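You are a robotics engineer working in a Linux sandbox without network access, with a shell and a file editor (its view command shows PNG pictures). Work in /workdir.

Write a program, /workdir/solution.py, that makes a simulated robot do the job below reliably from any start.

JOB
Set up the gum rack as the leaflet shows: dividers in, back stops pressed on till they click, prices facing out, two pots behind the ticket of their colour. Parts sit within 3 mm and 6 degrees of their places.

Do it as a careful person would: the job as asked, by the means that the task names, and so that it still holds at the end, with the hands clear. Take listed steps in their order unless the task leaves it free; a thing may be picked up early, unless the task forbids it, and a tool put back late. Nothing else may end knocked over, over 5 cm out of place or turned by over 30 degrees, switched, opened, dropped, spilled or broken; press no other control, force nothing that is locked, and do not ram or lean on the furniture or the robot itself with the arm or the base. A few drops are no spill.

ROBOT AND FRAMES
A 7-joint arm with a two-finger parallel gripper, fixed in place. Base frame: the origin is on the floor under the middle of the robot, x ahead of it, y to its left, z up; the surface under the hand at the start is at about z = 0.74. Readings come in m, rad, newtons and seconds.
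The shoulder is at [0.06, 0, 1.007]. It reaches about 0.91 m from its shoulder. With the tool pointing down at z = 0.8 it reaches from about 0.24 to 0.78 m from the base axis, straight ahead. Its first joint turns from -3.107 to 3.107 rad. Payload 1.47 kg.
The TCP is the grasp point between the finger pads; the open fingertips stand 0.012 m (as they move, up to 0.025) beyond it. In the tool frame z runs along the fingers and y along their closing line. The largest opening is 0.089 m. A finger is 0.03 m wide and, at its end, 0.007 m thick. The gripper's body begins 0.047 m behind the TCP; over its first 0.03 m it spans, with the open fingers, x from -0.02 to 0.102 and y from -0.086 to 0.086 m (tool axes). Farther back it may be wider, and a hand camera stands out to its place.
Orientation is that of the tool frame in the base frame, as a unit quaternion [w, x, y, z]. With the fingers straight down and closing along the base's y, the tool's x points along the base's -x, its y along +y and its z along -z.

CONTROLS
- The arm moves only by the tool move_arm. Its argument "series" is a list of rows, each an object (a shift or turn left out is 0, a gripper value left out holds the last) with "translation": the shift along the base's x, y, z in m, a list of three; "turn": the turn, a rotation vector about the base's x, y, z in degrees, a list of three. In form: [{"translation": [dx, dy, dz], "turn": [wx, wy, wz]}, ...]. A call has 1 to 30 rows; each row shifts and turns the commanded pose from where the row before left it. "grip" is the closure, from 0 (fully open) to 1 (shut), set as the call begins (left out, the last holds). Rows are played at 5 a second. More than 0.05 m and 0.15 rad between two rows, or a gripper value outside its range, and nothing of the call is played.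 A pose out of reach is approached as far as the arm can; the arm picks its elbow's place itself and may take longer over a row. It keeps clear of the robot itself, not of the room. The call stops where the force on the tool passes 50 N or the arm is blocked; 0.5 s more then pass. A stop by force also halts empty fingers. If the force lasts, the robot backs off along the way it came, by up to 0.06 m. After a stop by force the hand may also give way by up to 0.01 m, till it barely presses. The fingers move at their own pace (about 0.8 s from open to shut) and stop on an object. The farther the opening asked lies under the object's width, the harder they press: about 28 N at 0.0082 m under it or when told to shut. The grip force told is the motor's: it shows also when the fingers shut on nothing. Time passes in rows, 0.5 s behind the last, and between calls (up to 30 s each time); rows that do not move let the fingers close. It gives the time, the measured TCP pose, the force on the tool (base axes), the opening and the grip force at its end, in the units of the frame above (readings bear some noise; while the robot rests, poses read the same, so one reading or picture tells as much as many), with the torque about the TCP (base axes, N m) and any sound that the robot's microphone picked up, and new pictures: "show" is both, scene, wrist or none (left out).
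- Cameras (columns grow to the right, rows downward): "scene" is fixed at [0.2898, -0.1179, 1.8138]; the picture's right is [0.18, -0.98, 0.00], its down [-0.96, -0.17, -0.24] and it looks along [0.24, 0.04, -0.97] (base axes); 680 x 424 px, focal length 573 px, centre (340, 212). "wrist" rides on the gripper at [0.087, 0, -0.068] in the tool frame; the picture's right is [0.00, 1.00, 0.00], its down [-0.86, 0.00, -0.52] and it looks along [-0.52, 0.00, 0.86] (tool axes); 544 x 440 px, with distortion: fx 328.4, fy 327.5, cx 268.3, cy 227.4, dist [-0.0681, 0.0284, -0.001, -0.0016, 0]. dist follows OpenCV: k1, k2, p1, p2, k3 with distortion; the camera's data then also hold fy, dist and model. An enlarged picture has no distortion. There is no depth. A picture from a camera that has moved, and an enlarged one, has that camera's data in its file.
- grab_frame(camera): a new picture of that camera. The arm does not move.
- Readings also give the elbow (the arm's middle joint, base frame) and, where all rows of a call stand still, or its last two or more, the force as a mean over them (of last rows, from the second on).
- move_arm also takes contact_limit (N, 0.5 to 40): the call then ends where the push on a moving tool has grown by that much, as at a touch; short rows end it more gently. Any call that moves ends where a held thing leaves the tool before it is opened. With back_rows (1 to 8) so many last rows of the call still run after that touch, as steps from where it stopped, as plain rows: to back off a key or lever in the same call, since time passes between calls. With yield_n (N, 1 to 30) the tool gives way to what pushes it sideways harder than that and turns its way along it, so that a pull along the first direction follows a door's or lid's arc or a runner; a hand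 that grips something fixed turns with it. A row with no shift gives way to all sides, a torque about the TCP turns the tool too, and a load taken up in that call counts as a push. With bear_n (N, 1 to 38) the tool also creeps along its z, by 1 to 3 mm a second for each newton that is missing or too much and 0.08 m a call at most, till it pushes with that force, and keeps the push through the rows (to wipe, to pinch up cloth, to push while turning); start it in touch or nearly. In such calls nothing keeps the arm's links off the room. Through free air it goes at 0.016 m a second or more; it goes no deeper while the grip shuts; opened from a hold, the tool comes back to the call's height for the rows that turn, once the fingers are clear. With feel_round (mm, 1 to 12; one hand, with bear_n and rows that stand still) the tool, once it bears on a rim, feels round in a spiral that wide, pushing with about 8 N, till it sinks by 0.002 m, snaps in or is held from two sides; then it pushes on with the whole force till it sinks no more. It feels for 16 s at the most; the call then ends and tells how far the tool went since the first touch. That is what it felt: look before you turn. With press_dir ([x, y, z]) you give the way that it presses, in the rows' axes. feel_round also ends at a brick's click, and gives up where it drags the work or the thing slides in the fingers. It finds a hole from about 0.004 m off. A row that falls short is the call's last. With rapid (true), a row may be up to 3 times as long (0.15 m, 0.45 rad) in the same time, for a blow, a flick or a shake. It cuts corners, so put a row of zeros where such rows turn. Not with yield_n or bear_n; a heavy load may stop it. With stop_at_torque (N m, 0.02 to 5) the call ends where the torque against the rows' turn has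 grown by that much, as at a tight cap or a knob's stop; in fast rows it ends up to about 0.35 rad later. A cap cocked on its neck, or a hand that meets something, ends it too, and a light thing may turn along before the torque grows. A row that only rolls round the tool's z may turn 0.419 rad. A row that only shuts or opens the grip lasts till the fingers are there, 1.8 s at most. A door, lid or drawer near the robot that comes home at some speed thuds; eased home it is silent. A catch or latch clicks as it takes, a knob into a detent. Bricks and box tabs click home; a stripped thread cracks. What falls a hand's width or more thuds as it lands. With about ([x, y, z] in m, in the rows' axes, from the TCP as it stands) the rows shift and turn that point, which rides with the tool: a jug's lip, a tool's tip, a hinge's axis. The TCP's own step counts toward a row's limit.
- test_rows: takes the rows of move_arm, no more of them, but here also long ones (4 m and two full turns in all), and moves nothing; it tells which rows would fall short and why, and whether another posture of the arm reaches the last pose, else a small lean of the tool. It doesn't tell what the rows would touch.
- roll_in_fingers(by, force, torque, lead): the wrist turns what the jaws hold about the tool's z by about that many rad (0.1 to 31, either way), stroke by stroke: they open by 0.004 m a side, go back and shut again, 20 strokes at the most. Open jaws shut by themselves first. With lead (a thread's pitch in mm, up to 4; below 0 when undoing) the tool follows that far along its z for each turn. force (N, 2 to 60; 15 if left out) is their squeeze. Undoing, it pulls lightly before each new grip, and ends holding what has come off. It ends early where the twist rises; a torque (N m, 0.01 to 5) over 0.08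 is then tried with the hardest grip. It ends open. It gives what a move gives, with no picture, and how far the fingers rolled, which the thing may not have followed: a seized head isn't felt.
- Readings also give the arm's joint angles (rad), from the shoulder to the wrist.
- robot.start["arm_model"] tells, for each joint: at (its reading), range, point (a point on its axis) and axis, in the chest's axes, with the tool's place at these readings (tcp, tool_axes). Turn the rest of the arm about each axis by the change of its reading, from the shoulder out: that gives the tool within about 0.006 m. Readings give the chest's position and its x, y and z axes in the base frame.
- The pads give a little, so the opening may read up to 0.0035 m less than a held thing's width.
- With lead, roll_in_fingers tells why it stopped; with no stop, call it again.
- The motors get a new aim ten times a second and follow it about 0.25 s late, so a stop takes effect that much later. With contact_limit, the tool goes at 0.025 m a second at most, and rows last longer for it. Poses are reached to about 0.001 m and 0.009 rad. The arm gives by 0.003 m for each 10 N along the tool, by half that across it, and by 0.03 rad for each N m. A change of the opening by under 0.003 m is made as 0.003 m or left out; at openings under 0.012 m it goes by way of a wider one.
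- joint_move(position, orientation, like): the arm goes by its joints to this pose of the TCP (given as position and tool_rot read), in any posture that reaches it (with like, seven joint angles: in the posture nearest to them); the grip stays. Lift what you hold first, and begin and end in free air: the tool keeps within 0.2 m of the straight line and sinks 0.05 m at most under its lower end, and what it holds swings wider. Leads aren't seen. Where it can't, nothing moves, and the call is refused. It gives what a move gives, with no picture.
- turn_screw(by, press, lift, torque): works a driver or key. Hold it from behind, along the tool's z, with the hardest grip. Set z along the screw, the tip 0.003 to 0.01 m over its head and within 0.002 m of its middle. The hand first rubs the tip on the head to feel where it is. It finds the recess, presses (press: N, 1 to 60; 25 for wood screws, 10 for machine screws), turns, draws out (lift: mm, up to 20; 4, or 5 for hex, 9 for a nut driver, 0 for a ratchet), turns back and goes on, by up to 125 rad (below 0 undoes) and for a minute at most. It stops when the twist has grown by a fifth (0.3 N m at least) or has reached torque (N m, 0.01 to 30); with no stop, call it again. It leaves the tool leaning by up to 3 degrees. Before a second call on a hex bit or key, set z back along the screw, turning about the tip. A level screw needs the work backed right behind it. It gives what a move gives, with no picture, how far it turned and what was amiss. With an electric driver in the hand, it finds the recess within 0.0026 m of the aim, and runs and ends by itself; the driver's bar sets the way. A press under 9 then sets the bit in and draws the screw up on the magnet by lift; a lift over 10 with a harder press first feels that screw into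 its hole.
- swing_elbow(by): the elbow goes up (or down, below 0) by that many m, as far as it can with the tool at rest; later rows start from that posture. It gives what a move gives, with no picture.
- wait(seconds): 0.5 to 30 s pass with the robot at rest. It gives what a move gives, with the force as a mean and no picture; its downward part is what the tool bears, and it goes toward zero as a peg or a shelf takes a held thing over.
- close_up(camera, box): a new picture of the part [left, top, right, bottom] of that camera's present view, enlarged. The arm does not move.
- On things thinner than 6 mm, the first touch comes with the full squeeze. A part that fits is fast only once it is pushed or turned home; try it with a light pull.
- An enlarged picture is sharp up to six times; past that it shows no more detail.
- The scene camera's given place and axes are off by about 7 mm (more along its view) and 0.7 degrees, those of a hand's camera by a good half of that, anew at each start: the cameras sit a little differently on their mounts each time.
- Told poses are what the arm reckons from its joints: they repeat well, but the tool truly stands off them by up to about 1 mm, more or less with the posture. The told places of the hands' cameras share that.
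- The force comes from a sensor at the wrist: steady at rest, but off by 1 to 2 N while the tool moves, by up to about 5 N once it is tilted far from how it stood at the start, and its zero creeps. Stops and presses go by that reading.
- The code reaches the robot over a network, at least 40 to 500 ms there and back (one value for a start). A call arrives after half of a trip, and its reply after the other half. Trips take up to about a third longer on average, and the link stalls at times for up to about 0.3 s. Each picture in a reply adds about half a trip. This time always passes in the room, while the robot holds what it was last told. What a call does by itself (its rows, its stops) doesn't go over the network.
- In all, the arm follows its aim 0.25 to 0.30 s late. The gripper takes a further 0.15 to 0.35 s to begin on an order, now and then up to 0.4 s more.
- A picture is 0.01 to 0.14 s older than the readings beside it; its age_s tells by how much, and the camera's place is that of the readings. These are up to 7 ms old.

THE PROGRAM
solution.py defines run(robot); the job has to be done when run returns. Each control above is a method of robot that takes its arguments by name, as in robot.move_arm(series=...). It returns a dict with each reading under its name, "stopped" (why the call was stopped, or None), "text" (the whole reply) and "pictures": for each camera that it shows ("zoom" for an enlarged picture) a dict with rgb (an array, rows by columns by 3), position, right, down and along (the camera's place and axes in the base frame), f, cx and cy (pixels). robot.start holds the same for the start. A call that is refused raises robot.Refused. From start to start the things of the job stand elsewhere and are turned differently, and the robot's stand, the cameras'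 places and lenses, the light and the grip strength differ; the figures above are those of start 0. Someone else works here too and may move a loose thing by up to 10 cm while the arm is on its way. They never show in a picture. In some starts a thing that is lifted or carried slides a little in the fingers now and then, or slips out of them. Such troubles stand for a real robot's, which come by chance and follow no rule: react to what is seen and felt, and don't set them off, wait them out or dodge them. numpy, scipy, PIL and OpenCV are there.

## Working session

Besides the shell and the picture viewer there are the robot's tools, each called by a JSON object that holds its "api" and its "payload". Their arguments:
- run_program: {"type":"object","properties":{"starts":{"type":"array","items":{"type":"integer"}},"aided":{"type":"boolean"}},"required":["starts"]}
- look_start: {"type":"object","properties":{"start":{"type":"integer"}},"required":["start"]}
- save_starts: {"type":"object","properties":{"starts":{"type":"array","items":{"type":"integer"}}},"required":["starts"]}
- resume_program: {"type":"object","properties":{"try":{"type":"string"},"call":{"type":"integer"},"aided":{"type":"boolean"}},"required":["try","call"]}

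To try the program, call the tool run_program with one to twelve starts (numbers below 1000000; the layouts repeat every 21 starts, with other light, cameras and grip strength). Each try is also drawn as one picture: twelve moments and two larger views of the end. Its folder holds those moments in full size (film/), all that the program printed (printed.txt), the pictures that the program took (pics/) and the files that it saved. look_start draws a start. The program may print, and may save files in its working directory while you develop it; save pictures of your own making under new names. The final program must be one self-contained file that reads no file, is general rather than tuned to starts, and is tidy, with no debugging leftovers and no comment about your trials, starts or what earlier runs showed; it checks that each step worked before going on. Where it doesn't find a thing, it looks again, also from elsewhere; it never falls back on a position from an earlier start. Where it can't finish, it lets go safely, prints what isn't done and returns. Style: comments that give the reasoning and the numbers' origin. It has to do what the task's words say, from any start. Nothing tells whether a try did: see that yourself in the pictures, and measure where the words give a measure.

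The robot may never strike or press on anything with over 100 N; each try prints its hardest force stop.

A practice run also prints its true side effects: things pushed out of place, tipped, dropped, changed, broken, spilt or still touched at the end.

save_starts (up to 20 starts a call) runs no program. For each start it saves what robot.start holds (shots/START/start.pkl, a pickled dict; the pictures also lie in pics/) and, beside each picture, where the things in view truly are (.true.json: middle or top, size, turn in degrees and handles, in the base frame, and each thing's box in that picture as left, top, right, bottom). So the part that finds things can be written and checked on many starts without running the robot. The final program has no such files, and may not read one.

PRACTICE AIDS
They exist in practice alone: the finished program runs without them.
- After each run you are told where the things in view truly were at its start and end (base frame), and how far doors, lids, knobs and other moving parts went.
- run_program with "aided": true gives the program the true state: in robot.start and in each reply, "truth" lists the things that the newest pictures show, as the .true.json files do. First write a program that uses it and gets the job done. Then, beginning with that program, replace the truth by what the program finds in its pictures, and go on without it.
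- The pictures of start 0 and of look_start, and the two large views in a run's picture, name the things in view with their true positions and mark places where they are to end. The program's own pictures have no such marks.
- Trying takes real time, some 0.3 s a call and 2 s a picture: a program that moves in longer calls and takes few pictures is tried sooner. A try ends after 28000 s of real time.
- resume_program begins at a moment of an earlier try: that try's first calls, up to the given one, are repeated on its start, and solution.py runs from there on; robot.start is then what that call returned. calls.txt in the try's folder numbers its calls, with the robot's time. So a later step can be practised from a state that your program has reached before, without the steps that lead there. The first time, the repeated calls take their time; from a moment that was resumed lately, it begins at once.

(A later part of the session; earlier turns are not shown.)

```bash
cd /workdir/dev && sed -n 420,670p p6_job.py
```

```text
            costs = miss.max(axis=(1, 2)) + 5 * norm(steps[:, 3:] - exact[3:], axis=1)
            log("  line", costs[0], costs.min(), steps[costs.argmin()] / GRID)  #DBG
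            if costs[0] < max(0.45, costs.min() + 0.1):
                return
            arm.follow([stepped(arm.tool, steps[costs.argmin()])])

    def lower(self, goal, depth):
        """Lowers the part until it touches, slowly where a touch is to be expected."""
        for height, pace in ((depth - 3 * MM, 1.5 * MM), (4 * MM, 4 * MM), (-8 * MM, 1.5 * MM)):
            if not self.arm.creep(raised(self.arm.tool, height - self.height(goal)), pace):
                break
        log("  down", self.height(goal) * 1e3, self.arm.stopped, untwist(inv(self.scene.seat(goal)) @ self.foot(goal)) * 1e3)  #DBG

    def press(self, goal):
        """Presses a back stop on, no harder than it takes to make it click. The arm gives
        outwards by a third of what it gives upwards, so for a straight push it aims inwards."""
        arm = self.arm
        way = unit(arm.drawn_in(pose((*arm.tool[:2, 3], -1)), 0.3)[:3, 3] - (*arm.tool[:2, 3], 0))
        for force in (12, 20, 28, 34, 38, 38):
            arm.play([STILL] * 5, bear_n=force, press_dir=way.tolist())
            log("  pressed", self.height(goal) * 1e3, force, arm.sounds)  #DBG
            if self.clicked():
                return

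    def clicked(self):
        return self.kind is A_STOP and "snap" in self.arm.sounds

    def insert(self, goal):
        """Puts the part into the deck. Where it catches it is measured afresh, and then felt in."""
        arm, depth = self.arm, goal.fit.depth * MM
        for attempt, aside in enumerate(np.array([0, 0, 0.9, -0.9, 0]) * MM):
            self.carry(goal)
            free = arm.creep(self.over(goal, depth + 4 * MM))
            views = self.see_held(goal)
            if (free and views and self.scene.see(goal.holder, views, 0.4)
                    and self.height(goal) > depth + 2 * MM):
                self.line_up(goal, self.scene.seat(goal) @ flat(0, aside))
                self.lower(goal, depth)
                caught = self.height(goal) - depth
                if caught > -4 * MM and not is_pot(self.kind):
                    if caught < 6 * MM:     # it stands on the rim, which tells how deep it is held
                        self.anchor = inv(arm.tool) @ raised(arm.tool @ self.held, -caught)
                        self.hold(self.anchor)
                    if attempt:
                        arm.play([STILL] * 5, bear_n=8, feel_round=3, press_dir=[0, 0, -1])
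                        log("  felt", self.height(goal) * 1e3, arm.stopped, untwist(inv(self.scene.seat(goal)) @ self.foot(goal)) * 1e3)  #DBG
                if self.kind is A_STOP:
                    if self.height(goal) < depth - 2 * MM:
                        self.press(goal)
                elif self.height(goal) < 8 * MM:
                    return
            if self.clicked():
                return
            self.lift()
        raise Trouble(f"the {self.kind.name} does not go in")

    def put(self, goal):
        arm = self.arm
        log("put", goal.holder and goal.holder.name, self.scene.pose_of(goal), "lean", lean_of(self.over(goal, 0)) / DEG)  #DBG
        self.traces = [goal] + self.traces[-1:]
        if goal.fit is None:
            self.carry(goal)
            if arm.creep(self.over(goal, 0.02)):
                self.see_held(goal)
                self.lower(goal, 0.012)
            dbg_shot(arm, "rest")  #DBG
        else:
            self.insert(goal)
        self.traces, self.last = [goal], arm.tool @ self.held
        arm.headroom = max(HEADROOM, heights(self.kind.shape, self.last)[1] - arm.level + 0.012)
        if goal.is_wall():
            self.stand_up(goal)
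        else:
            self.let_go()

    def stand_up(self, goal):
        """Drops the flat part against its wall, and pushes its foot in with the lower finger."""
        arm, inwards = self.arm, self.scene.seat(goal)[:3, 1]
        end = pose(PUSH_IN * inwards) @ self.over(goal, 0)
        self.grip, arm.load = None, []
        arm.grip(arm.opening + 10 * MM)
        arm.follow([raised(arm.tool, 3 * MM)])      # opening has pressed that finger on the table
        dbg_shot(arm, "dropped")  #DBG
        arm.creep(raised(end, arm.tool[2, 3] - end[2, 3]), 2 * MM)
        dbg_shot(arm, "stood")  #DBG
        self.let_go(arm.opening)

    def shove(self, part, tool, shift, grip):
        """Moves a part without gripping it: pushes it along the ground, or drags it with the
        shut fingertips pressed lightly on it."""
        arm = self.arm
        log("DRAG" if grip is DRAGGING else "PUSH", self.kind.name, tool, shift * 1e3)  #DBG
        arm.grip(grip.opening)
        arm.travel(tool)
        self.misses.append(tool)
        self.approach(raised(tool, 0.012))
        self.traces, self.last = [], pose(shift) @ part
        touched = not arm.creep(raised(tool, -(2 if grip is PUSHING else 15) * MM), 1.5 * MM)
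        if grip is PUSHING:
            arm.follow([raised(arm.tool, 2 * MM * touched)])
            arm.creep(pose(shift) @ raised(tool, arm.tool[2, 3] - tool[2, 3]), 2 * MM)
            dbg_shot(arm, "push")  #DBG
            arm.follow([pose(-5 * MM * unit(shift)) @ arm.tool], 2 * MM)
        elif touched:
            count = min(30, int(norm(shift) / (2 * MM)))
            arm.play([np.r_[shift / count, 0, 0, 0]] * count, bear_n=3, press_dir=[0, 0, -1])
            dbg_shot(arm, "drag")  #DBG
        arm.follow([raised(arm.tool, 0.01)], 3 * MM)
        arm.follow([arm.aloft(arm.tool)])
        arm.grip(FULL_OPENING)

    def set_aside(self):
        """Frees the hand by setting the held part down at a safe place."""
        part, grip = self.arm.tool @ self.held, replace(self.grip, tool=inv(self.held))
        _, goal = Planner(self.scene, self.kind, part, self.goal).by_way_of_rest(Pick(part, grip))
        if goal is None:
            raise Trouble(f"there is no place to set the {self.kind.name} down")
        self.put(goal)

    def note_slip(self):
        """A part that falls at a place where it was meant to be may well have landed there.
        It may also stand higher than anything else, up to a divider's length."""
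        self.last = self.arm.tool @ self.held
        log("TROUBLE SLIP", self.kind.name, self.last, self.arm.sounds)  #DBG
        print("slip", self.kind.name, self.last[:3, 3].round(3), self.arm.sounds)  #DBG
        self.traces = [goal for goal in self.traces if apart(self.scene.pose_of(goal), self.last) < 0.03]
        self.arm.headroom = 0.18
        self.let_go()

    # ---- a step

    def find(self):
        """The pose of the part that is being worked on, or else of a fresh one."""
        scene, kind, part = self.scene, self.kind, None
        if self.last is None:
            with contextlib.suppress(Trouble):
                goal = scene.locate(kind)
                part = scene.pose_of(goal)
                scene.forget(kind, part)
                part = scene.confirm(kind, goal) if is_ticket(kind) else part
        for goal in self.traces:
            if part is None and tilt_of(scene.pose_of(goal)) < SLIGHT:
                part = scene.confirm(kind, goal)
        if part is None:
            part = scene.hunt(kind, None if self.last is None else self.last[:3, 3])
            log("FOUND", kind.name, part)  #DBG
            dbg_cmp(kind, part)  #DBG
            self.traces, self.last = [], part
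        scene.forget(kind, part)
        self.arm.headroom = max(HEADROOM, heights(kind.shape, part)[1] - self.arm.level + 0.012)
        return part

    def is_seated(self, part, goal):
        """The job allows 3 mm and 6 degrees; 0.6 mm is left for the error of measuring."""
        marks = np.array(goal.fit.marks) * MM
        miss = min(norm(apply(part @ twin, marks) - apply(self.scene.seat(goal), marks), axis=1).max()
                   for twin in self.kind.twins)
        log("  seated?", miss * 1e3, tilt_of(part) / DEG)  #DBG
        return miss < 2.4 * MM and tilt_of(part) < 6 * DEG

    def advance(self, part):
        """Puts the part in, or else does what brings that nearer."""
        planner = Planner(self.scene, self.kind, part, self.goal, self.misses)
        pick, target = planner.straight_in(part)[1], self.goal
        if pick is None:
            if push := planner.way_up(part)[1]:
                return self.shove(part, *push, PUSHING)
            pick, target = planner.by_way_of_rest()
        # After three attempts in vain, a fallen part is shifted for a fresh start.
        if pick is None or self.last is not None and len(self.misses) % 4 == 3:
            if drag := planner.way_out():
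                return self.shove(part, *drag, DRAGGING)
        if pick is None:
            raise Trouble(f"there is no way to move the {self.kind.name}")
        if target.is_wall():
            self.scene.visit(target.holder)
        self.take(pick)
        dbg_drop(self, self.goal)  #DBG
        self.put(target)

    def fit_part(self, kind, goal, check=False):
        """Works on one part until it is seen in its place. With `check` it should be there."""
        arm, scene, reason = self.arm, self.scene, "it does not stay in its place"
        self.kind, self.goal, self.traces, self.last = kind, goal, [], None
        self.misses, arm.sounds = [], ""
        if check:
            self.traces, self.last = [goal], scene.pose_of(goal)
            scene.forget(kind, self.last)
        for _ in range(20):
            try:
                if self.grip and self.clicked():
                    self.let_go()
                if self.grip:
                    self.set_aside()
                part = scene.pose_of(goal) if self.clicked() else self.find()
                if self.clicked() if kind is A_STOP else self.is_seated(part, goal):
                    scene.inside[THE_DECK].append((kind.shape, inv(scene.frame(THE_DECK)) @ part))
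                    log("DONE", kind.name, untwist(inv(self.scene.seat(goal)) @ part) * 1e3)  #DBG
                    dbg_seat(kind, goal.seat)  #DBG
                    return
                self.advance(part)
            except Slipped:
                self.note_slip()
            except (Trouble, arm.robot.Refused) as trouble:
                log("TROUBLE", trouble)  #DBG
                reason = trouble
        raise Trouble(reason)

    def get_ready(self):
        """Calibrates the camera, finds everything, and returns the leaflet's steps."""
        arm, scene = self.arm, self.scene
        arm.sit_up(arm.outlook(arm.azimuth(arm.tool[:3, 3])))
        fingers = scene.see_fingers()
        lanes = scene.read_leaflet(scene.survey())
        if not any(scene.calibrate(fingers) for _ in range(3)):
            raise Trouble("the camera cannot be calibrated on the deck")
        return steps_for(lanes)

    def give_up(self):
        """Leaves the hand empty and clear of everything."""
        arm = self.arm
        for _ in range(2):
            with contextlib.suppress(Trouble, arm.robot.Refused):
                if self.grip:
                    self.set_aside()
        if self.grip:
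            with contextlib.suppress(Slipped):
                arm.creep(raised(arm.tool, arm.level - heights(self.kind.shape, arm.tool @ self.held)[0]))
            self.let_go()
        arm.follow([arm.aloft(arm.tool)])


def run(robot):
    dbg_start(robot)  #DBG
    job, to_do = Job(robot), None
    try:
        steps = job.get_ready()
        steps = dbg_steps(steps)  #DBG
        # What merely stands in the deck can be nudged by later parts, so it is checked again.
        to_do = [(kind, goal, False) for kind, goal in steps]
        to_do += [(kind, goal, True) for kind, goal in steps if is_ticket(kind) or is_pot(kind)]
        while to_do:
            job.fit_part(*to_do[0])
            del to_do[0]
        print("The rack is set up.")
    except (Trouble, robot.Refused) as trouble:
        job.give_up()
        names = [kind.name for kind, _, check in to_do or () if check == to_do[0][2]]
        print(f"Not done: {', '.join(names) or 'the whole rack'} ({trouble}).")
```

```bash
cd /workdir/dev && cat p3_arm.py; sed -n 60,105p dbg.py
```

```text
# ---------------------------------------------------------------- the arm

# The arm's aim moves on a grid: millimetres, and 0.009 rad about each base axis.
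GRID = np.array([MM, MM, MM, 0.009, 0.009, 0.009])
ROW_SHIFT, ROW_TURN = 0.04, 0.14            # a little under the limits of a row
STILL = np.zeros(6)
FULL_OPENING = 0.089
TOUCH = 5                                   # N; clear of the 2 N that moving adds to the reading
HEADROOM = 0.105                            # the filled rack is 92 mm high
HAND_POINTS = edge_points(finger_shape(0.04) + HAND_BODY, 15 * MM)
HAND_CORNERS = corners_of(finger_shape(0.02) + HAND_BODY)


class Slipped(Trouble):
    """The held part has left the fingers."""


def heading_of(tool):
    return np.arctan2(tool[1, 1], tool[0, 1]) + np.pi / 2


def lean_of(tool):
    return np.pi - tilt_of(tool)


def step_between(start, end):
    """The shift and the turn, in base axes, that take one pose to another."""
    return np.r_[end[:3, 3] - start[:3, 3],
                 Rotation.from_matrix(end[:3, :3] @ start[:3, :3].T).as_rotvec()]


def stepped(start, step):
    return pose(start[:3, 3]) @ twist(step) @ pose(axes=start[:3, :3])


def shortfall(have, want):
    """A cost that grows from 0 to 1 as a margin shrinks from what is wanted to nothing."""
    return max(0.0, 1 - have / want) ** 2


def easiest(options, strain):
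    """Of (cost, option) pairs the least sum of cost and strain, and the option that has it."""
    best, chosen = np.inf, None
    for cost, option in sorted(options, key=lambda pair: pair[0]):
        if cost >= best:
            break
        total = cost + strain(option)
        if total < best:
            best, chosen = total, option
    return best, chosen


class Arm:
    """Moves, pictures, and what the arm can reach without touching the leaflet."""

    def __init__(self, robot):
        self.robot, self.model = robot, robot.start["arm_model"]
        self.sounds = ""
        self.note(robot.start)
        picture = robot.start["pictures"]["wrist"]
        axes = Rotation.from_matrix(np.transpose([picture[k] for k in ("right", "down", "along")]))
        self.mount = inv(self.tool) @ pose(picture["position"], axes.as_matrix())
        self.gain = np.ones(3)
        self.chest = np.array(robot.start["chest position"])
        shoulder, elbow, wrist = (np.array(self.model["point"][i]) for i in (1, 3, 5))
        self.shoulder = self.chest + shoulder
        self.span = norm(elbow - shoulder) + norm(wrist - elbow)
        self.wrist = np.array(self.model["tool_axes"]) @ (wrist - self.model["tcp"])
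        self.level = 0.74               # the table; calibration refines it
        self.headroom = HEADROOM
        self.leaflet = None
        self.load = []                  # the pieces of the held part, in the tool frame
        self.load_width = 0.0

    def note(self, reply):
        self.tool = pose(reply["position"],
                         Rotation.from_quat(np.roll(reply["tool_rot"], -1)).as_matrix())
        self.joints, self.opening = np.array(reply["joint angles"]), reply["gripper_width"]
        self.force, self.stopped = np.array(reply["contact_force"]), reply.get("stopped")
        self.sounds += str(reply.get("heard", ""))
        dbg_reply(self, reply)  #DBG

    def look(self, zoom=1.0, at=None):
        """A picture of the hand camera, enlarged round the point `at`."""
        if zoom == 1:
            reply = self.robot.grab_frame(camera="wrist")
        else:
            wide = self.robot.start["pictures"]["wrist"]
            size = np.array(wide["rgb"].shape[1::-1])
            point = apply(inv(self.tool @ self.mount), at)
            spot = point[:2] / point[2] * wide["f"] + (wide["cx"], wide["cy"])
            corner = np.clip(spot - size / zoom / 2, 0, size - size / zoom)
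            box = np.r_[corner, corner + size / zoom]
            reply = self.robot.close_up(camera="wrist", box=box.tolist())
        picture = reply["pictures"]["wrist" if zoom == 1 else "zoom"]
        dbg_truth(reply)  #DBG
        gain = table_gain(picture["rgb"])
        self.gain = self.gain if gain is None else gain
        return View(picture, self.tool, self.opening, self.mount, self.gain, self.load)

    # ---- reach

    def azimuth(self, place):
        return np.arctan2(place[1] - self.shoulder[1], place[0] - self.shoulder[0])

    def spare_reach(self, tool):
        """The wrist lies behind the TCP, and beside the tool's axis towards the shoulder."""
        x, y, z = apply(inv(tool), self.shoulder)
        return self.span - np.hypot(np.hypot(x, y) - norm(self.wrist[:2]), z - self.wrist[2])

    def outlook(self, azimuth):
        """From here the camera looks straight down on a strip from 0.26 to 0.88 m out."""
        return flat(*self.shoulder[:2], self.level, azimuth) @ hand((0.5, 0, 0.36), 0, 34 * DEG)

    def drawn_in(self, tool, by):
        angle = self.azimuth(tool[:3, 3])
        return flat(-by * np.cos(angle), -by * np.sin(angle)) @ tool

    def within_reach(self, tool, spare=9 * MM):
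        for _ in range(3):
            tool = self.drawn_in(tool, max(0.0, spare - self.spare_reach(tool)))
        return tool

    def links(self, joints):
        """The tool's pose at these joint angles, a point on each joint, and its axis."""
        model, chain, points, axes = self.model, pose(self.chest), [], []
        for point, axis, change in zip(np.array(model["point"]), unit(np.array(model["axis"])),
                                       joints - model["at"]):
            points.append(apply(chain, point))
            axes.append(chain[:3, :3] @ axis)
            chain = chain @ twist([*point, *(axis * change)]) @ pose(-point)
        tool = chain @ pose(model["tcp"], np.transpose(model["tool_axes"]))
        return tool, np.array(points), np.array(axes)

    def posture(self, tool):
        """The joint angles for this pose with the elbow on top; None if there are none."""
        if self.spare_reach(tool) < 6 * MM:
            return None
        azimuth = self.azimuth(tool[:3, 3])
        joints = np.array([azimuth, 0.2, 0, 1.6, 0, 1.3, wrap(azimuth - heading_of(tool))])
        for _ in range(30):
            now, points, axes = self.links(joints)
            miss = step_between(now, tool)
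            if norm(miss) < 2e-3:
                joints[6] = wrap(joints[6])
                return joints
            rates = np.hstack([np.cross(axes, now[:3, 3] - points), axes]).T
            rates[:, 2] = 0
            change = rates.T @ np.linalg.solve(rates @ rates.T + 1e-5 * np.eye(6), miss)
            joints += change / max(1, np.abs(change).max() / 0.4)
        return None

    def clearance(self, tool, load=None, hand=True):
        """How far hand and load stay from the leaflet."""
        if self.leaflet is None:
            return 1.0
        corners = [piece.corners for piece in bodies(self.load if load is None else load)]
        return gap(LEAFLET, apply(inv(self.leaflet) @ tool, np.vstack([HAND_POINTS] * hand + corners)))

    def strain(self, tool, load=None):
        """0 for an easy pose, about 1 for each margin that is nearly used up, else infinite."""
        room = self.clearance(tool, load)
        joints = self.posture(tool) if room > 3 * MM else None
        if joints is None:
            return np.inf
        limits = np.array(self.model["range"])
        slack = np.minimum(joints - limits[:, 0], limits[:, 1] - joints)
        # The wrist is 50 mm thick, and a straight one (sixth joint at 0) turns unsteadily.
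        if slack.min() < 0.1 or joints[5] < 0.15 or \
                self.links(joints)[1][5, 2] < self.level + HEADROOM + 0.05:
            return np.inf
        return (shortfall(room, 0.03) + shortfall(self.spare_reach(tool), 0.035)
                + shortfall(slack[6], 0.8) + shortfall(joints[5], 0.5))

    # ---- moves

    def play(self, steps, **options):
        rows = [{"translation": step[:3].tolist(), "turn": (step[3:] / DEG).tolist()}
                for step in steps]
        self.note(self.robot.move_arm(series=rows, **options))
        # A back stop held by its sides may settle 3 mm on to its ribs, but no part more.
        if self.load and ("left the tool" in str(self.stopped)
                          or self.opening < max(2 * MM, self.load_width - 5 * MM)):
            raise Slipped("it slipped out of the fingers")

    def follow(self, path, pace=ROW_SHIFT, **options):
        """Goes straight from pose to pose, `pace` a row. False if the robot stopped it."""
        steps = []
        for start, end in zip([self.tool] + path, path):
            step = step_between(start, end)
            count = int(max(norm(step[:3]) / pace, norm(step[3:]) / ROW_TURN) + 0.99) or 1
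            steps += [step / count] * count
        steps.append(STILL)
        for first in range(0, len(steps), 30):
            self.play(steps[first:first + 30], **options)
            if self.stopped:
                return False
        return True

    def creep(self, goal, pace=5 * MM):
        """Goes to `goal` slowly enough to stop at a touch. False if it did."""
        return self.follow([goal], pace, contact_limit=TOUCH)

    def grip(self, opening):
        self.play([STILL], grip=float(np.clip(1 - opening / FULL_OPENING, 0, 1)))

    def aloft(self, tool):
        """The pose, raised until hand and load clear all that stands on the table."""
        corners = np.vstack([HAND_CORNERS] + [piece.corners for piece in bodies(self.load)])
        lowest = apply(tool, corners)[:, 2].min()
        return self.within_reach(raised(tool, max(0.0, self.level + self.headroom - lowest)))

    def travel(self, goal):
        """Up and across to above `goal`, turning the way that keeps the last joint in range."""
        start, end = self.aloft(self.tool), self.aloft(goal)
        joints = self.posture(end)
        if joints is None:
            raise Trouble("it is out of reach")
        # The heading is about the azimuth less the last joint's angle.
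        turn = self.azimuth(end[:3, 3]) - self.azimuth(start[:3, 3]) - joints[6] + self.joints[6]
        turn += wrap(heading_of(end) - heading_of(start) - turn)
        first, last = (untwist(inv(hand(tool[:3, 3], heading_of(tool))) @ tool)
                       for tool in (start, end))
        count = int(max(norm(step_between(start, end)[:3]) / ROW_SHIFT,
                        (abs(turn) + norm(last - first)) / ROW_TURN)) + 1
        shares = np.arange(1, count) / count
        across = [hand(start[:3, 3] * (1 - t) + end[:3, 3] * t, heading_of(start) + turn * t)
                  @ twist(first * (1 - t) + last * t) for t in shares]
        wanted = min(0.025, self.clearance(start), self.clearance(end)) - MM
        for bow in np.arange(0, 0.25, 0.03):        # bow the way towards the robot if need be
            path = [self.aloft(self.drawn_in(tool, bow * np.sin(np.pi * t) ** 0.5))
                    for tool, t in zip(across, shares)] + [end]
            if min(map(self.clearance, path)) >= wanted:
                break
        # A pose given twice is a pause, so that the lagging arm does not cut that corner.
        up = [start] * 2 if norm(step_between(self.tool, start)) > 2 * MM else []
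        if not self.follow(up + path):
            raise Trouble(f"the arm was {self.stopped}")
        if abs(self.joints[2]) > 0.5:       # the elbow has wandered down to one side
            with contextlib.suppress(self.robot.Refused):
                self.note(self.robot.swing_elbow(by=0.3))
        if (np.abs(step_between(self.tool, end)) > 3 * GRID).any():
            self.follow([end])

    def sit_up(self, tool):
        """Goes to a pose high in the air by the joints, with the elbow on top. In straight
        moves the elbow wanders sideways, and in time the arm would end up twisted."""
        joints = self.posture(tool)
        turn = np.roll(Rotation.from_matrix(tool[:3, :3]).as_quat(), 1)
        if joints is not None:
            with contextlib.suppress(self.robot.Refused):
                self.note(self.robot.joint_move(position=tool[:3, 3].tolist(),
                                                orientation=turn.tolist(), like=joints.tolist()))

    def go_and_look(self, tool, zoom=1.0, at=None):
        self.travel(tool)
        if abs(self.joints[2]) > 0.2 and not self.load:
            self.sit_up(self.tool)
        return self.look(zoom, at)

    def view(self, target, distance=0.3, sides=(), zoom=1.0):
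        """A picture with the point `target` a little above its middle, if possible taken
        well from one of the `sides` (level directions from the target)."""
        ray = self.mount[:3, :3] @ unit(np.array([0, -0.15, 1]))
        ahead = flat(*-(self.mount[:3, 3] + distance * ray))
        options = []
        for turn, lean in itertools.product(np.arange(-150, 151, 15) * DEG,
                                            np.arange(0, 61, 10) * DEG):
            tool = hand(target, self.azimuth(target) + turn, lean) @ ahead
            cost = 0.1 * abs(turn + self.joints[6]) + 0.1 * abs(turn) + lean * (0.5 + abs(turn))
            if len(sides):
                cost += 10 * max(0.0, 0.42 - max(-np.dot(sides, tool[:3, :3] @ ray)))
            options.append((cost, tool))
        _, tool = easiest(options, lambda tool: self.strain(self.aloft(tool))
                          + 20 * norm(step_between(tool, self.aloft(tool))))
        if tool is None:
            raise Trouble("it cannot be looked at")
        return self.go_and_look(tool, zoom, target)
    DBG["k"] = DBG.get("k", 0) + 1
    pics = [dict(v.picture, rgb=cv2.imencode(".png", v.picture["rgb"])[1]) for v in views]
    pickle.dump(dict(name=kind.name, pics=pics, tool=arm.tool, w=arm.opening, mount=arm.mount, gain=[v.gain for v in views], anchor=anchor, pinch=grip.pinch, things=dbg_things(scene), truth=DBG["truth"]), open(f"held{DBG['k']:03d}.pkl", "wb"))
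def dbg_things(scene):
    shapes = [DECK, DIVIDER, BACK_STOP, DIVIDER_STAND, TICKET_STAND, *TICKETS.values(), *POTS.values()]
    return [([s is shape for s in shapes].index(True), p) for shape, p in scene.things()]
def dbg_shot(arm, tag):
    DBG["shot"] = DBG.get("shot", 0) + 1
    r = arm.robot.grab_frame(camera="wrist"); dbg_truth(r)
    log("  SHOT", tag, DBG["shot"], [(t["name"], t["centre"], t["yaw"], t.get("tilt")) for t in DBG["truth"] if norm(np.array(t["centre"]) - arm.tool[:3, 3]) < 0.07])
    cv2.imwrite(f"shot{DBG['shot']:03d}.jpg", r["pictures"]["wrist"]["rgb"][:, :, ::-1])
def dbg_stray(scene, kind, centre, known, views):
    import pickle
    DBG["s"] = DBG.get("s", 0) + 1
    pics = [dict(v.picture, rgb=cv2.imencode(".png", v.picture["rgb"])[1]) for v in views]
    shapes = [DECK, DIVIDER, BACK_STOP, DIVIDER_STAND, TICKET_STAND, *TICKETS.values(), *POTS.values()]
    index = lambda shape: [s is shape for s in shapes].index(True)
    pickle.dump(dict(name=kind.name, pics=pics, tools=[v.tool for v in views], w=scene.arm.opening, mount=scene.arm.mount, gain=[v.gain for v in views], centre=centre, level=scene.arm.level,
                     leaflet=scene.arm.leaflet, things=[(index(s), p) for s, p in scene.things()], truth=DBG["truth"]), open(f"stray{DBG['s']:03d}.pkl", "wb"))
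    if views: cv2.imwrite(f"stray{DBG['s']:03d}.jpg", np.hstack([v.rgb[:, :, ::-1] for v in views]))
def dbg_drop(job, goal):
    """Forced drops for testing: DROPS maps the number of a take to how it is dropped."""
    DBG["takes"] = DBG.get("takes", 0) + 1
    key = job.kind.name.split()[-1]
    done = DBG.setdefault("dropped", {}).setdefault(key, [])
    if key not in DROPS or job.goal in done or len(done) >= DROPMAX or job.last is None: return
    DBG["count" + key] = DBG.get("count" + key, 0) + 1
    rng = np.random.default_rng(int(abs(job.arm.tool[0, 3]) * 1e5) + DROPSEED + DBG["takes"])
    if DROPMAX == 1 and rng.random() > 0.5 and DBG["count" + key] < 3: return
    done.append(job.goal)
    arm = job.arm
    a, b = arm.aloft(arm.tool), arm.aloft(job.over(goal, 0))
    t = rng.uniform(*np.sqrt(DROPS[key])) ** 2
    mid = a.copy(); mid[:3, 3] = a[:3, 3] * (1 - t) + b[:3, 3] * t
    mid = arm.within_reach(mid)
    if DROPTILT: mid = pose(mid[:3, 3]) @ tipped(*rng.uniform(-DROPTILT, DROPTILT, 2)) @ pose(axes=mid[:3, :3])
    job.traces = [goal] + job.traces[-1:]
    arm.follow([a, arm.aloft(mid)])
    log("FORCED DROP", key, t, arm.tool)
    arm.load = []
    step = np.r_[unit(b[:3, 3] - a[:3, 3]) * 0.012, 0, 0, 0]
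    arm.play([step] * 4, grip=float(1 - (arm.opening + 0.012) / FULL_OPENING))
    raise Slipped("forced")
def dbg_steps(steps):
    if not ONLY: return steps
    return [s for k, n in ONLY.items() for s in [s for s in steps if s[0].name.split()[-1] == k][:n]]
```

```bash
cd /workdir/dev && cat p4_parts.py
```

```text
# ---------------------------------------------------------------- the parts

HALF_TURN = tipped(z=180)
ALL_ROUND = np.arange(0, 360, 12) * DEG
FIXED = 1e-5                    # the spread of what is known
WIDER = 14                      # mm; the jaws open this much wider than the part
SLIGHT = 8 * DEG                # a part that leans less than this counts as upright
# A flat part that lies is stood up against a low wall: laid over its edge at the first slope
# (degrees), and its foot pushed in until it has the second. At 85 it would rock back.
ASLANT, STEEP, PUSH_IN = 33, 78, 30 * MM
HOVER = 45 * MM                 # from this far back the hand makes straight for a part


@dataclass(eq=False)
class Sought:
    """A thing that stands on the table (see Plan.find). A stand has slots for a part."""
    name: str
    count: int
    shape: list
    colour: int
    size: float
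    height: float
    turns: np.ndarray
    slots: list = ()
    part: list = ()


@dataclass
class Fit:
    """How a part's foot enters its place, in millimetres."""
    depth: float        # from this height over the place it can catch
    marks: list         # points that have to meet the place ...
    play: tuple         # ... within so much along x and y


@dataclass(eq=False)
class Goal:
    """A place for a part."""
    holder: Sought      # the deck or a stand; None for the bare table
    seat: np.ndarray    # an upright frame at the part's foot, in the holder's frame
    rest: np.ndarray    # the part's pose in that frame
    fit: Fit = None     # if the part is to go in, and not merely to be set down

    def is_wall(self):
        return self.holder is not None and self.fit is None


@dataclass(eq=False)
class Grip:
    """A way to hold a part."""
    tool: np.ndarray    # the tool's pose and ...
    pinch: np.ndarray   # ... the point between the pads, in the part's frame
    width: float
    opening: float      # on the way in and out
    by_tips: bool       # whether only the fingers' very tips get hold
    roll: float = 0.0   # by this much the part is rocked as the pads close
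    seats: bool = False     # whether the part can go on the deck like this
    cost: float = 0.0


@dataclass(eq=False)
class Kind:
    """A kind of part."""
    name: str
    shape: list
    colour: int
    source: Sought      # the part itself, or the stand that it comes in
    twins: list         # the turns that leave it as it was
    fit: Fit
    grips: list


def grips(point, axis, width, leans=(1, 0), rolls=(0,), wider=WIDER, cost=0.0, by_tips=False):
    """The grips from all round at a point (mm), closing along an axis of the part. Those
    within `leans` (degrees from straight above) can seat it."""
    across = {"x": tipped(z=90), "y": np.eye(4), "z": tipped(x=90)}[axis]
    point, reach, found = np.array(point) * MM, finger_reach(width * MM), []
    for heading, lean, roll in itertools.product((0, np.pi), range(-180, 180, 5), rolls):
        turn = across @ hand((0, 0, 0), heading, lean * DEG)
        pad = (0, 0, reach - 10 * MM)
        if by_tips:     # the part lies flat, so the tips just skim the table, nearly level
            pad = (14 * MM * np.sign(round(turn[1, 0] * turn[1, 2], 3)), 0, reach - 0.7 * MM)
            if abs(turn[1, 2]) < np.cos(11 * DEG):
                continue
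        # A slant takes up room along some 50 mm of the fingers.
        opening = min((width + wider + 50 * abs(roll) * DEG) * MM, FULL_OPENING)
        found.append(Grip(pose(point) @ turn @ inv(pose(pad)), point, width * MM, opening, by_tips,
                          roll * DEG, leans[0] <= lean <= leans[1], cost + 6 * abs(roll) * DEG))
    return found


def edge_grips(point, axis, width, cost=0.0):
    """Grips by the edges of a flat part that lies, also with the jaws barely wider."""
    return (grips(point, axis, width, wider=10, cost=cost, by_tips=True)
            + grips(point, axis, width, wider=5, cost=cost + 0.5, by_tips=True))


def gripping(part, grip):
    """The tool's pose for taking a part. One that leans a little is set straight by the pads."""
    tool = part @ grip.tool
    slope = np.arcsin(tool[2, 1])
    if abs(slope) > SLIGHT:
        return tool
    about = hand(apply(part, grip.pinch), heading_of(tool))
    return about @ twist([0, 0, 0, slope + grip.roll, 0, 0]) @ inv(about) @ tool


def backed(tool, by=HOVER):
    return tool @ flat(0, 0, -by)


def resting(shape, turn):
    """The pose in which the turned shape rests on the origin."""
    x, y, _ = apply(turn, middle_of(shape))
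    return flat(-x, -y, -heights(shape, turn)[0]) @ turn


def settled(shape, part):
    """The pose, turned about the part's middle until the nearest large face is down."""
    hull = ConvexHull(apply(part, corners_of(shape)))
    sides = hull.points[hull.simplices[:, 1:]] - hull.points[hull.simplices[:, :1]]
    areas = norm(np.cross(sides[:, 0], sides[:, 1]), axis=1) / 2
    normals = hull.equations[areas > 30 * MM ** 2, :3]
    turn = Rotation.align_vectors([(0, 0, -1)], [normals[normals[:, 2].argmin()]])[0].as_matrix()
    middle = apply(part, middle_of(shape))
    return pose(middle, turn) @ pose(-middle) @ part


THE_DECK = Sought("deck", 1, DECK, DARK, 0.2, 0.012, ALL_ROUND)
DIVIDERS = Sought("divider stand", 1, DIVIDER_STAND, WOOD, 0.15, 0.022, ALL_ROUND[:15],
                  DIVIDER_SLOTS, DIVIDER)
PRICES = Sought("ticket stand", 1, TICKET_STAND, WOOD, 0.09, 0.022, ALL_ROUND[:15],
                TICKET_SLOTS, TICKETS[OTHER])
STOPS = Sought("back stop", 3, BACK_STOP, ORANGE, 0.05, 0.03, ALL_ROUND)

# A flat part can rock by about 6 degrees in its stand, which gains 20 mm of reach. The high
# grips and those that cannot seat a part are for picking it up after a fall.
ROCKING = range(-6, 7, 2)
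A_DIVIDER = Kind(
    "divider", DIVIDER, WHITE, DIVIDERS, [np.eye(4), HALF_TURN],
    Fit(RAIL_TOP - SEAT, [(-83, 0, 0), (83, 0, 0)], (0.8, 0.6)),
    grips((0, 0, 32), "y", 4, (-10, 40), ROCKING) + grips((0, 0, 38), "y", 4, (25, 40), ROCKING)
    + grips((0, 0, 40), "y", 4, (-10, 40), cost=0.8)
    + grips((0, 0, 46), "y", 4, (-5, 5), wider=8, cost=3)
    + [grip for x in (0, 35, 62) for grip in edge_grips((x, 0, 21.9), "z", 43.7, x / 100)])
A_STOP = Kind(
    "back stop", BACK_STOP, ORANGE, STOPS, [np.eye(4)],
    Fit(STUD_TOP - SEAT, [(0, -7, 0), (0, 12, 0)], (0.6, 0.55)),
    grips((0, -18, 48), "y", 5, (0, 10)) + grips((0, -18, 48), "x", 44)
    + [grip for pinch in (((0, -18, 53), "y", 5), ((-11, -18, 50), "y", 5), ((11, -18, 50), "y", 5),
                          ((0, -2, 19), "x", 44), ((0, -10, 12), "x", 44), ((0, 10, 5.5), "z", 11),
                          ((-11, -18, 31), "z", 62), ((11, -18, 31), "z", 62))
       for grip in grips(*pinch, rolls=range(-20, 21, 10))])
TICKET_GRIPS = (grips((0, 0, 36), "y", 4, (-10, 40), ROCKING)
                + grips((0, 0, 41), "y", 4, (25, 40), ROCKING)
                + grips((0, 0, 42), "y", 4, (-10, 20), cost=0.8)
                + [grip for x in (-9, 9) for z in (15, 34) for grip in grips((x, 0, z), "y", 4)]
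                + edge_grips((0, 0, 24), "x", 46) + edge_grips((0, 0, 24), "z", 48))
A_TICKET = {colour: Kind(f"{name} ticket", TICKETS[colour], colour, PRICES, [np.eye(4)],
                         Fit(RAIL_TOP - SEAT, [(-23, 0, 0), (23, 0, 0)], (0.7, 0.6)), TICKET_GRIPS)
            for colour, name in FLAVOURS.items()}
POT_GRIPS = (grips((0, 0, 75.5), "y", 34.6, (-10, 40)) + grips((0, 0, 32), "y", 50.5)
             + grips((0, 0, 40.2), "z", 80.4))
A_POT = {colour: Kind(f"{name} pot", POTS[colour], colour,
                      Sought(f"{name} pot", 2, POTS[colour], colour, 0.04, 0.06, [0]),
                      [tipped(z=angle) for angle in range(0, 360, 15)],
                      Fit(62, [(0, 0, 0), (0, 0, 50)], (1.0, 2.0)), POT_GRIPS)
         for colour, name in FLAVOURS.items()}
ALL_SOUGHT = [THE_DECK, DIVIDERS, PRICES, STOPS] + [kind.source for kind in A_POT.values()]


def is_flat(kind):
    return bool(kind.source.slots)


def is_ticket(kind):
    return kind.source is PRICES


def is_pot(kind):
    return kind in A_POT.values()


def leaning_places(holder, turn):
    """Goals for holding a flat part aslant over a side of the deck or a stand, with 6 mm or
    more of it beyond that edge. The seat's y points into the side."""
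    rest = flat(0, -33 * MM, 6 * MM) @ tipped(x=ASLANT - 90) @ turn
    goals = []
    for piece, yaw in itertools.product(bodies(holder.shape), range(0, 360, 90)):
        corners = apply(tipped(z=-yaw), piece.corners)
        low, high = corners.min(axis=0) - piece.radius, corners.max(axis=0) + piece.radius
        goals += [Goal(holder, tipped(z=yaw) @ flat(x, low[1]), rest)
                  for x in np.arange(low[0] + 0.025, high[0] - 0.025, 0.014) if high[2] > 0.02]
    return goals


def steps_for(lanes):
    """(kind, goal) in the leaflet's order; `lanes` are the flavours from the left."""
    def step(kind, x, y, yaw=0):
        seat = flat(x * MM, y * MM, SEAT * MM, yaw * DEG)
        return kind, Goal(THE_DECK, seat, np.eye(4), kind.fit)

    pairs = list(zip(LANES, lanes))
    # Pots are turned so that the fingers open across the lane, where there is room.
    return ([step(A_DIVIDER, x, 2.5, 90) for x in NOTCHES]
            + [step(A_STOP, x, 53) for x in LANES]
            + [step(A_TICKET[colour], x, -87.5) for x, colour in pairs]
            + [step(A_POT[colour], x, y, 90) for y in (6, -45.8) for x, colour in pairs])


def grid(xs, ys, zs):
    return np.array(list(itertools.product(xs, ys, zs))) * MM


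def shows_colour(view, kind, part):
    """Whether the part's colour shows on its top, which is never in the shade."""
    points = apply(part, edge_points(kind.shape, MM))
    top = points[points[:, 2] > points[:, 2].max() - 3 * MM]
    labels = view.labels_at((top + top.mean(axis=0)) / 2)
    return (labels == kind.colour).sum() > 0.6 * (labels != UNSEEN).sum()


def right_way_round(views, kind, ticket, covers):
    """A ticket's outline looks alike in eight ways; its white label tells them apart. Returns
    the pose that suits the views best, or None if they show neither face."""
    middle, face = middle_of(kind.shape), grid(range(-21, 22, 2), [0], range(3, 46, 2))
    label = ((np.abs(face[:, 0]) < LABEL_HALF * MM)
             & (np.abs(2 * face[:, 2] / MM - LABEL_FOOT - LABEL_TOP) < LABEL_TOP - LABEL_FOOT))
    scored = []
    for flip, angle in itertools.product((np.eye(4), HALF_TURN), (0, 180, 90, 270)):
        twin, right = ticket @ pose(middle) @ tipped(y=angle) @ flip @ pose(-middle), []
        for view in views:
            towards = unit(apply(inv(twin), view.eye) - middle)[1]
            points = apply(twin, face + (0, 2 * MM * np.sign(towards), 0))
            labels = view.labels_at(points)
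            # In the shade the blue ticket is as dull as the table, and the label as dark as the deck.
            plain = np.isin(labels, [kind.colour] + [TABLE] * (kind.colour == BLUEBERRY))
            seen = (plain | np.isin(labels, (WHITE, DARK, WOOD))) & (abs(towards) > 0.15)
            for piece in covers:
                seen &= ~piece.hides(points + 4 * MM * unit(view.eye - points), view.eye, MM)
            right += list((plain != (label & (towards < 0)))[seen])
        # A plain back tells nothing of up and down, so then the pose stays as it was given.
        if len(right) > 100:
            scored.append((np.mean(right) + 0.05 * (angle == 0), twin))
    log("  ways", np.array([score for score, _ in scored]))  #DBG
    return max(scored, key=lambda item: item[0], default=(0, None))[1]
```

```bash
cd /workdir/dev && cat p5_scene.py
```

```text
# ---------------------------------------------------------------- the scene

class Scene:
    """What is known to stand on the table, and the looking that keeps it up to date."""

    def __init__(self, arm):
        self.arm = arm
        self.spots = {sought: [] for sought in ALL_SOUGHT}      # where things were last seen
        # The parts in the deck and in the stands, as (shape, pose in the holder's frame).
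        self.inside = {sought: [(sought.part, slot) for slot in sought.slots]
                       for sought in ALL_SOUGHT}

    def frame(self, holder):
        return np.eye(4) if holder is None else self.spots[holder][0]

    def seat(self, goal):
        return self.frame(goal.holder) @ goal.seat

    def pose_of(self, goal):
        return self.seat(goal) @ goal.rest

    def filling(self, holder):
        return [piece for shape, place in self.inside[holder] for piece in moved(shape, place)]

    def things(self):
        """(shape, pose) of everything known."""
        return [(shape, spot @ place) for sought, spots in self.spots.items() for spot in spots
                for shape, place in [(sought.shape, np.eye(4))] + self.inside[sought]]

    def pieces(self):
        return [piece for shape, place in self.things() for piece in bodies(moved(shape, place))]

    def forget(self, kind, part):
        """Strikes a part that is being worked on from the things that stand about."""
        for sought, spots in self.spots.items():
            if sought.shape is kind.shape:
                spots[:] = [spot for spot in spots if apart(spot, part) > 0.015]
            elif spots:
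                self.inside[sought] = [
                    (shape, place) for shape, place in self.inside[sought]
                    if shape is not kind.shape or apart(spots[0] @ place, part) > 0.015]

    # ---- things that stand upright

    def search(self, view, sought, near=None):
        """(score, pose) of what may be the sought thing in a view, best first."""
        plan = Plan(view, self.arm.level, None if near is None else near[:2, 3],
                    0.5 if near is None else 0.16 + sought.size)
        filling = self.filling(sought)
        for piece in filling if sought.slots else ():
            piece.colour = OTHER
        in_deck = [place for shape, place in self.inside[THE_DECK] if shape is sought.shape]
        found = []
        for score, guess in plan.find(sought.shape + filling, sought.colour, sought.size,
                                      sought.height, sought.turns):
            # Wood and orange also show on the floor, so the table has to lie round it.
            ring = np.c_[np.cos(ALL_ROUND), np.sin(ALL_ROUND), 0 * ALL_ROUND]
            around = view.labels_at(guess[:3, 3] + ring * (0.02 + 0.7 * sought.size))
            if ((around == TABLE).sum() < 0.2 * (around != UNSEEN).sum() or
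                    any(apart(self.frame(THE_DECK) @ place, guess) < 0.015 for place in in_deck)):
                continue
            place, agreement = self.refine([view], sought, guess, 4 * MM)
            log("  cand", sought.name, place, score, agreement)  #DBG
            # A fallen stop or pot agrees with an upright one by up to 0.6.
            if agreement > (0.4 if sought.count == 1 else 0.67):
                found.append((score + agreement, place))
        return distinct(found, 0.6 * sought.size)

    def refine(self, views, sought, guess, slack):
        """Lays a thing that stands on the table on the edges in the views."""
        guess = flat(*guess[:2, 3], self.arm.level, yaw_of(guess))
        shape, covers = sought.shape, self.filling(sought)
        if any(part in POTS.values() for part, _ in self.inside[sought]):
            shape, covers = shape + covers, []      # pots hide most of the deck, so they count
        spread = (0.01, 0.01, 0.7 * MM, 0.002, 0.002, 0.1 if len(sought.turns) > 1 else FIXED)
        return measure(views, shape, guess, spread, slack, moved(covers, guess))

    def survey(self, everywhere=False):
        """Looks over the table from above, and to the sides while something is missing."""
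        arm, views = self.arm, []
        found = {sought: [] for sought in ALL_SOUGHT}
        left = {sought: sought.count - sum(shape is sought.shape for shape, _ in self.inside[THE_DECK])
                for sought in ALL_SOUGHT}
        side = 1 if arm.azimuth(arm.tool[:3, 3]) > 0 else -1
        for azimuth in np.array([40, 0, -40, -80, 80]) * side * DEG:
            if len(views) >= 3 and not everywhere and all(
                    sum(score > 1.3 for score, _ in found[each]) >= left[each] for each in found):
                break
            views.append(arm.go_and_look(arm.outlook(azimuth)))
            for sought in ALL_SOUGHT:
                found[sought] = distinct(found[sought] + self.search(views[-1], sought),
                                         0.6 * sought.size)
        for sought in ALL_SOUGHT:
            if found[sought] or sought.count > 1:
                self.spots[sought] = [place for _, place in found[sought][:left[sought]]]
            log("survey", sought.name, *[x for item in found[sought] for x in item])  #DBG
        return views

    def visit(self, sought):
        """Goes to look at where such a thing was last seen, and surveys the table again if
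        it is gone: (view, its pose now)."""
        for sweep in range(3):
            spots = self.spots[sought]
            for spot in sorted(spots, key=lambda spot: norm(spot[:2, 3])):
                view = self.arm.view(apply(spot, (0, 0, sought.height)))
                found = [place for score, place in self.search(view, sought, spot) if score > 1.1]
                others = [other for other in spots if other is not spot]
                if found:
                    place = min(found, key=lambda place: apart(place, spot))
                    log("  visit", sought.name, "MOVED" * int(apart(place, spot) > 0.015), apart(place, spot) / MM)  #DBG
                    spots[:] = [place] + [other for other in others if apart(other, place) > 0.03]
                    return view, place
                log("  visit", sought.name, "GONE")  #DBG
                if sought.count > 1:
                    spots[:] = others
            if sweep < 2:
                self.survey(everywhere=sweep > 0)
        raise Trouble(f"no {sought.name} is to be seen")

    def see(self, holder, views, least=0.5):
        """Measures the deck or a stand anew. False if it is not where it was."""
        place, agreement = self.refine(views, holder, self.frame(holder), 3 * MM)
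        log("  deck", place, agreement)  #DBG
        if agreement > least:
            self.spots[holder] = [place]
        return agreement > least

    def take_stock(self, stand):
        """Goes to see which part is in which slot of a stand."""
        view, place = self.visit(stand)
        kinds = [A_DIVIDER] if stand is DIVIDERS else A_TICKET.values()
        self.inside[stand] = []
        for slot, kind in itertools.product(stand.slots, kinds):
            part, agreement = measure([view], kind.shape, place @ slot,
                                      (MM, MM, FIXED, 0.04, FIXED, 0.01), 3 * MM,
                                      moved(stand.shape, place))
            log("  slot", kind.name, part, agreement, shows_colour(view, kind, part))  #DBG
            if agreement > 0.5 and shows_colour(view, kind, part):
                self.inside[stand].append((kind.shape, inv(place) @ part))

    def locate(self, kind):
        """Where a part of this kind waits for its turn."""
        if not is_flat(kind):
            return Goal(None, self.visit(kind.source)[1], np.eye(4))
        for _ in range(2):
            self.take_stock(kind.source)
            goals = [Goal(kind.source, place, np.eye(4))
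                     for shape, place in self.inside[kind.source] if shape is kind.shape]
            if goals:
                return min(goals, key=lambda goal: norm(self.pose_of(goal)[:2, 3]))
        raise Trouble(f"no {kind.name} is in its stand")

    def confirm(self, kind, goal):
        """Looks, from two sides if need be, whether a part is at a place: its pose, or None.
        A ticket is always seen from both, since a back in the shade can pass for a label."""
        views = []
        for side in (-1, 1):
            x, y, _ = self.pose_of(goal)[:3, :3].T
            sides = [side * y] if is_ticket(kind) else [y, -y] if side < 0 else [x, -x]
            views.append(self.arm.view(apply(self.pose_of(goal), middle_of(kind.shape)), 0.26, sides))
            if goal.holder and not self.see(goal.holder, views[-1:]):
                views = [self.visit(goal.holder)[0]]
            if is_ticket(kind) and side < 0:
                continue
            # One view cannot tell a higher part from a nearer one, so the height is taken as
            # known. In a slot, so is the place of the foot; there the part can only lean.
            in_slot = is_flat(kind) and goal.holder
            spread = (MM, 0.3 * MM, 0.4 * MM, 0.05) if in_slot else (2 * MM, 2 * MM, 0.4 * MM, 0.005)
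            covers = self.pieces()
            part, agreement = measure(views, kind.shape, self.pose_of(goal), spread + (0.01, 0.02),
                                      4 * MM, covers, about=self.seat(goal))
            log("CONFIRM", kind.name, untwist(inv(self.pose_of(goal)) @ part) * 1e3, agreement, any(shows_colour(view, kind, part) for view in views))  #DBG
            if agreement > 0.6 and any(shows_colour(view, kind, part) for view in views):
                return right_way_round(views, kind, part, covers) if is_ticket(kind) else part
        return None

    # ---- parts that have fallen

    def hunt(self, kind, near=None):
        """The pose of a part that may lie anyhow: near a point, or else anywhere."""
        arm = self.arm
        alike = {ORANGE} if kind is A_STOP else {kind.colour, OTHER, *FLAVOURS}
        known = [piece for piece in self.pieces() if piece.colour in alike]
        known += moved(LEAFLET, arm.leaflet)
        start = arm.tool[:3, 3] if near is None else near
        azimuths = sorted(np.arange(-80, 81, 32) * DEG, key=lambda a: abs(a - arm.azimuth(start)))
        tried = []
        for azimuth in [None] * (near is not None) + azimuths:
            view = (arm.view((*near[:2], arm.level), 0.34) if azimuth is None
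                    else arm.go_and_look(arm.outlook(azimuth)))
            plan = Plan(view, arm.level + 0.015, ignoring=known)
            patches = plan.patches(kind.colour, 28 * MM if is_ticket(kind) else 6 * MM)
            log("HUNT", kind.name, azimuth, *[patch * 1e3 for patch in patches])  #DBG
            for patch in sorted(patches, key=lambda patch: norm(patch - start[:2]))[:3]:
                if norm(patch - arm.shoulder[:2]) < 0.9 and sum(
                        norm(patch - other) < 0.03 for other in tried) < 2:
                    tried.append(patch)
                    part = self.size_up(kind, np.r_[patch, plan.level], known)
                    if part is not None:
                        return part
        raise Trouble(f"no {kind.name} is to be found")

    def size_up(self, kind, centre, known):
        """The pose of a part near `centre`, from three sides; None if it is something else."""
        arm, views = self.arm, []
        for angle in arm.azimuth(centre) + np.array([0, 120, -120]) * DEG:
            with contextlib.suppress(Trouble):
                views.append(arm.view(centre, 0.27, [(np.cos(angle), np.sin(angle), 0)]))
        dbg_stray(self, kind, centre, known, views)  #DBG
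        return self.make_out(kind, centre, known, views) if len(views) > 1 else None

    def make_out(self, kind, centre, known, views):
        level, middle, covers = self.arm.level, middle_of(kind.shape), self.pieces()
        plans = [Plan(view, level, centre[:2], 0.2, ignoring=known) for view in views]
        for plan in plans if is_ticket(kind) else ():
            plan.patches(kind.colour, 28 * MM)      # fills in the label
        fits = []
        for score, part in attitudes(plans, kind.shape, centre):
            for slack in (6 * MM, 2 * MM):
                part, agreement = measure(views, kind.shape, part, (5 * MM,) * 3 + (0.1,) * 3,
                                          slack, covers, about=pose(apply(part, middle)))
            log("  attitude", part, score, agreement, heights(kind.shape, part)[0] / MM)  #DBG
            if heights(kind.shape, part)[0] > level - 3 * MM:
                fits.append((agreement + 0.5 * score, agreement, part))
            if len(fits) >= 10 and max(agreement for _, agreement, _ in fits) > 0.8:
                break
        _, agreement, part = max(fits, key=lambda item: item[0], default=(0, 0, None))
        if agreement < 0.55:
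            return None
        # Most likely it rests on one of its faces, and on the table.
        level_part, level_agreement = measure(
            views, kind.shape, settled(kind.shape, part), (MM, MM, MM, FIXED, FIXED, 0.02), 2 * MM,
            covers, about=pose(apply(part, middle)))
        log("  settled", level_part, level_agreement, agreement, heights(kind.shape, level_part)[0] / MM)  #DBG
        if level_agreement > max(agreement - 0.2, 0.55):
            above = heights(kind.shape, level_part)[0] - level
            part = raised(level_part, -above * (above < 3 * MM))
        return right_way_round(views, kind, part, covers) if is_ticket(kind) else part

    def bare_spots(self, near, radius):
        """A few bare places on the table, in easy reach and close to the point `near`."""
        arm, spots = self.arm, []
        for swing in np.array([0, 30, -30, 60, -60]) * DEG:
            azimuth = np.clip(arm.azimuth(near) + swing, -1.4, 1.4)
            plan = Plan(arm.go_and_look(arm.outlook(azimuth)), arm.level, cell=4 * MM)
            bare = cv2.morphologyEx((plan.labels == TABLE).astype(np.uint8), cv2.MORPH_CLOSE,
                                    np.ones((2, 2)))
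            rows, columns = np.nonzero(cv2.distanceTransform(bare, cv2.DIST_L2, 3) > radius / plan.cell)
            places = plan.corner + np.c_[columns, rows] * plan.cell
            places = places[np.abs(norm(places - arm.shoulder[:2], axis=1) - 0.485) < 0.135]
            spots = distinct(spots + [(-norm(place - near[:2]), flat(*place, arm.level))
                                      for place in places[::3]], 0.07)
            if len(spots) >= 3:
                break
        return [place for _, place in spots[:5]]

    # ---- getting ready

    def read_leaflet(self, views):
        """Places the leaflet, and returns the lanes' flavours as it shows them."""
        arm = self.arm
        for azimuth in np.array([20, -20, 60, -60, 0]) * DEG:
            arm.leaflet, length = find_leaflet(views, arm.level)
            orders = [read_lanes(view, arm.leaflet) for view in views if length > 0.3]
            log("leaflet", arm.leaflet, length, orders)  #DBG
            if any(orders):
                return next(filter(None, orders))
            views = views + [arm.go_and_look(arm.outlook(azimuth))]
        raise Trouble("the leaflet cannot be read")

    def see_fingers(self):
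        """Finds the camera's true place on the hand from the shut fingers, and returns the
        view. It may be 10 mm off its told place, so the fit starts from all over that range."""
        arm = self.arm
        azimuth = arm.azimuth(arm.tool[:3, 3])
        round_tips = np.vstack([grid([15], (-9, 9), (12, 22)), grid([15], (-4, 4), [26])])
        arm.grip(0)
        for turn in [azimuth] + sorted(np.arange(-70, 71, 20) * DEG, key=lambda a: abs(a - azimuth)):
            arm.travel(arm.outlook(turn))
            view = arm.look(3, apply(arm.tool, (0.015, 0, 0.012)))
            fits = []
            for shift in grid(range(-12, 13, 4), range(-12, 13, 4), [0]):
                start = arm.mount @ pose(shift)
                tips = Sight(view, SHUT_FINGERS, lambda x, start=start: inv(start @ pose(x)))
                x = fit([tips], [3 * MM] * 3, 2.5 * MM)
                fits.append((tips.agreement(x) - norm(x + shift), start @ pose(x)))
            agreement, mount = max(fits, key=lambda item: item[0])
            view.camera, view.blanked = view.tool @ mount, view.labels
            behind = view.labels_at(apply(view.tool, round_tips))
            log("fingers", agreement, behind, untwist(inv(arm.mount) @ mount) * 1e3)  #DBG
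            if agreement > 0.9 and DARK not in behind:      # black on black would mislead
                arm.mount = mount
                arm.grip(FULL_OPENING)
                return view
        raise Trouble("the fingers cannot be made out in the hand camera")

    def calibrate(self, fingers):
        """Finds the camera's true aim, and the table's height, from the deck seen from three
        sides together with the view of the fingers. False if these do not agree."""
        arm = self.arm
        deck, mount = self.visit(THE_DECK)[1], arm.mount
        middle = deck[:3, 3]
        # Unknown: the mount, the deck, and how far the tool stands off each told pose.
        spread = [2 * MM] * 3 + [0.007] * 3 + [0.01] * 3 + [0.001, 0.001, 0.05] + [0.3 * MM] * 9
        sights = [Sight(fingers, SHUT_FINGERS, lambda x: inv(mount @ twist(x[:6])))]
        for first, turn, lean, distance in ((12, 0, 10, 0.3), (15, -110, 0, 0.25), (18, 110, 0, 0.25)):
            ahead = pose(-apply(mount, (0, 0, distance)))
            options = [(abs(other - turn) * DEG,
                        hand(middle, arm.azimuth(middle) + other * DEG, lean * DEG) @ ahead)
                       for other in range(turn - 60, turn + 61, 10)]
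            _, tool = easiest(options, arm.strain)
            if tool is None:
                return False
            view = arm.go_and_look(tool, 1.2, middle)

            def place(x, first=first, tool=view.tool):
                camera = pose(x[first:first + 3]) @ tool @ mount @ twist(x[:6])
                return inv(camera) @ deck @ twist(x[6:12])

            sights.append(Sight(view, DECK, place, moved(view.in_hand, inv(deck) @ view.tool)))
        for slack in (5 * MM, 10 * MM, 15 * MM):
            x = fit(sights, spread, slack)
            log("calibrated", x[:6] * 1e3, np.array([s.agreement(x) for s in sights]), deck @ twist(x[6:12]))  #DBG
            dbg_fit(sights, x, 0)  #DBG
            if min(sight.agreement(x) for sight in sights) > 0.7:
                arm.mount, self.spots[THE_DECK] = mount @ twist(x[:6]), [deck @ twist(x[6:12])]
                arm.level = self.frame(THE_DECK)[2, 3]
                return True
        return False
```

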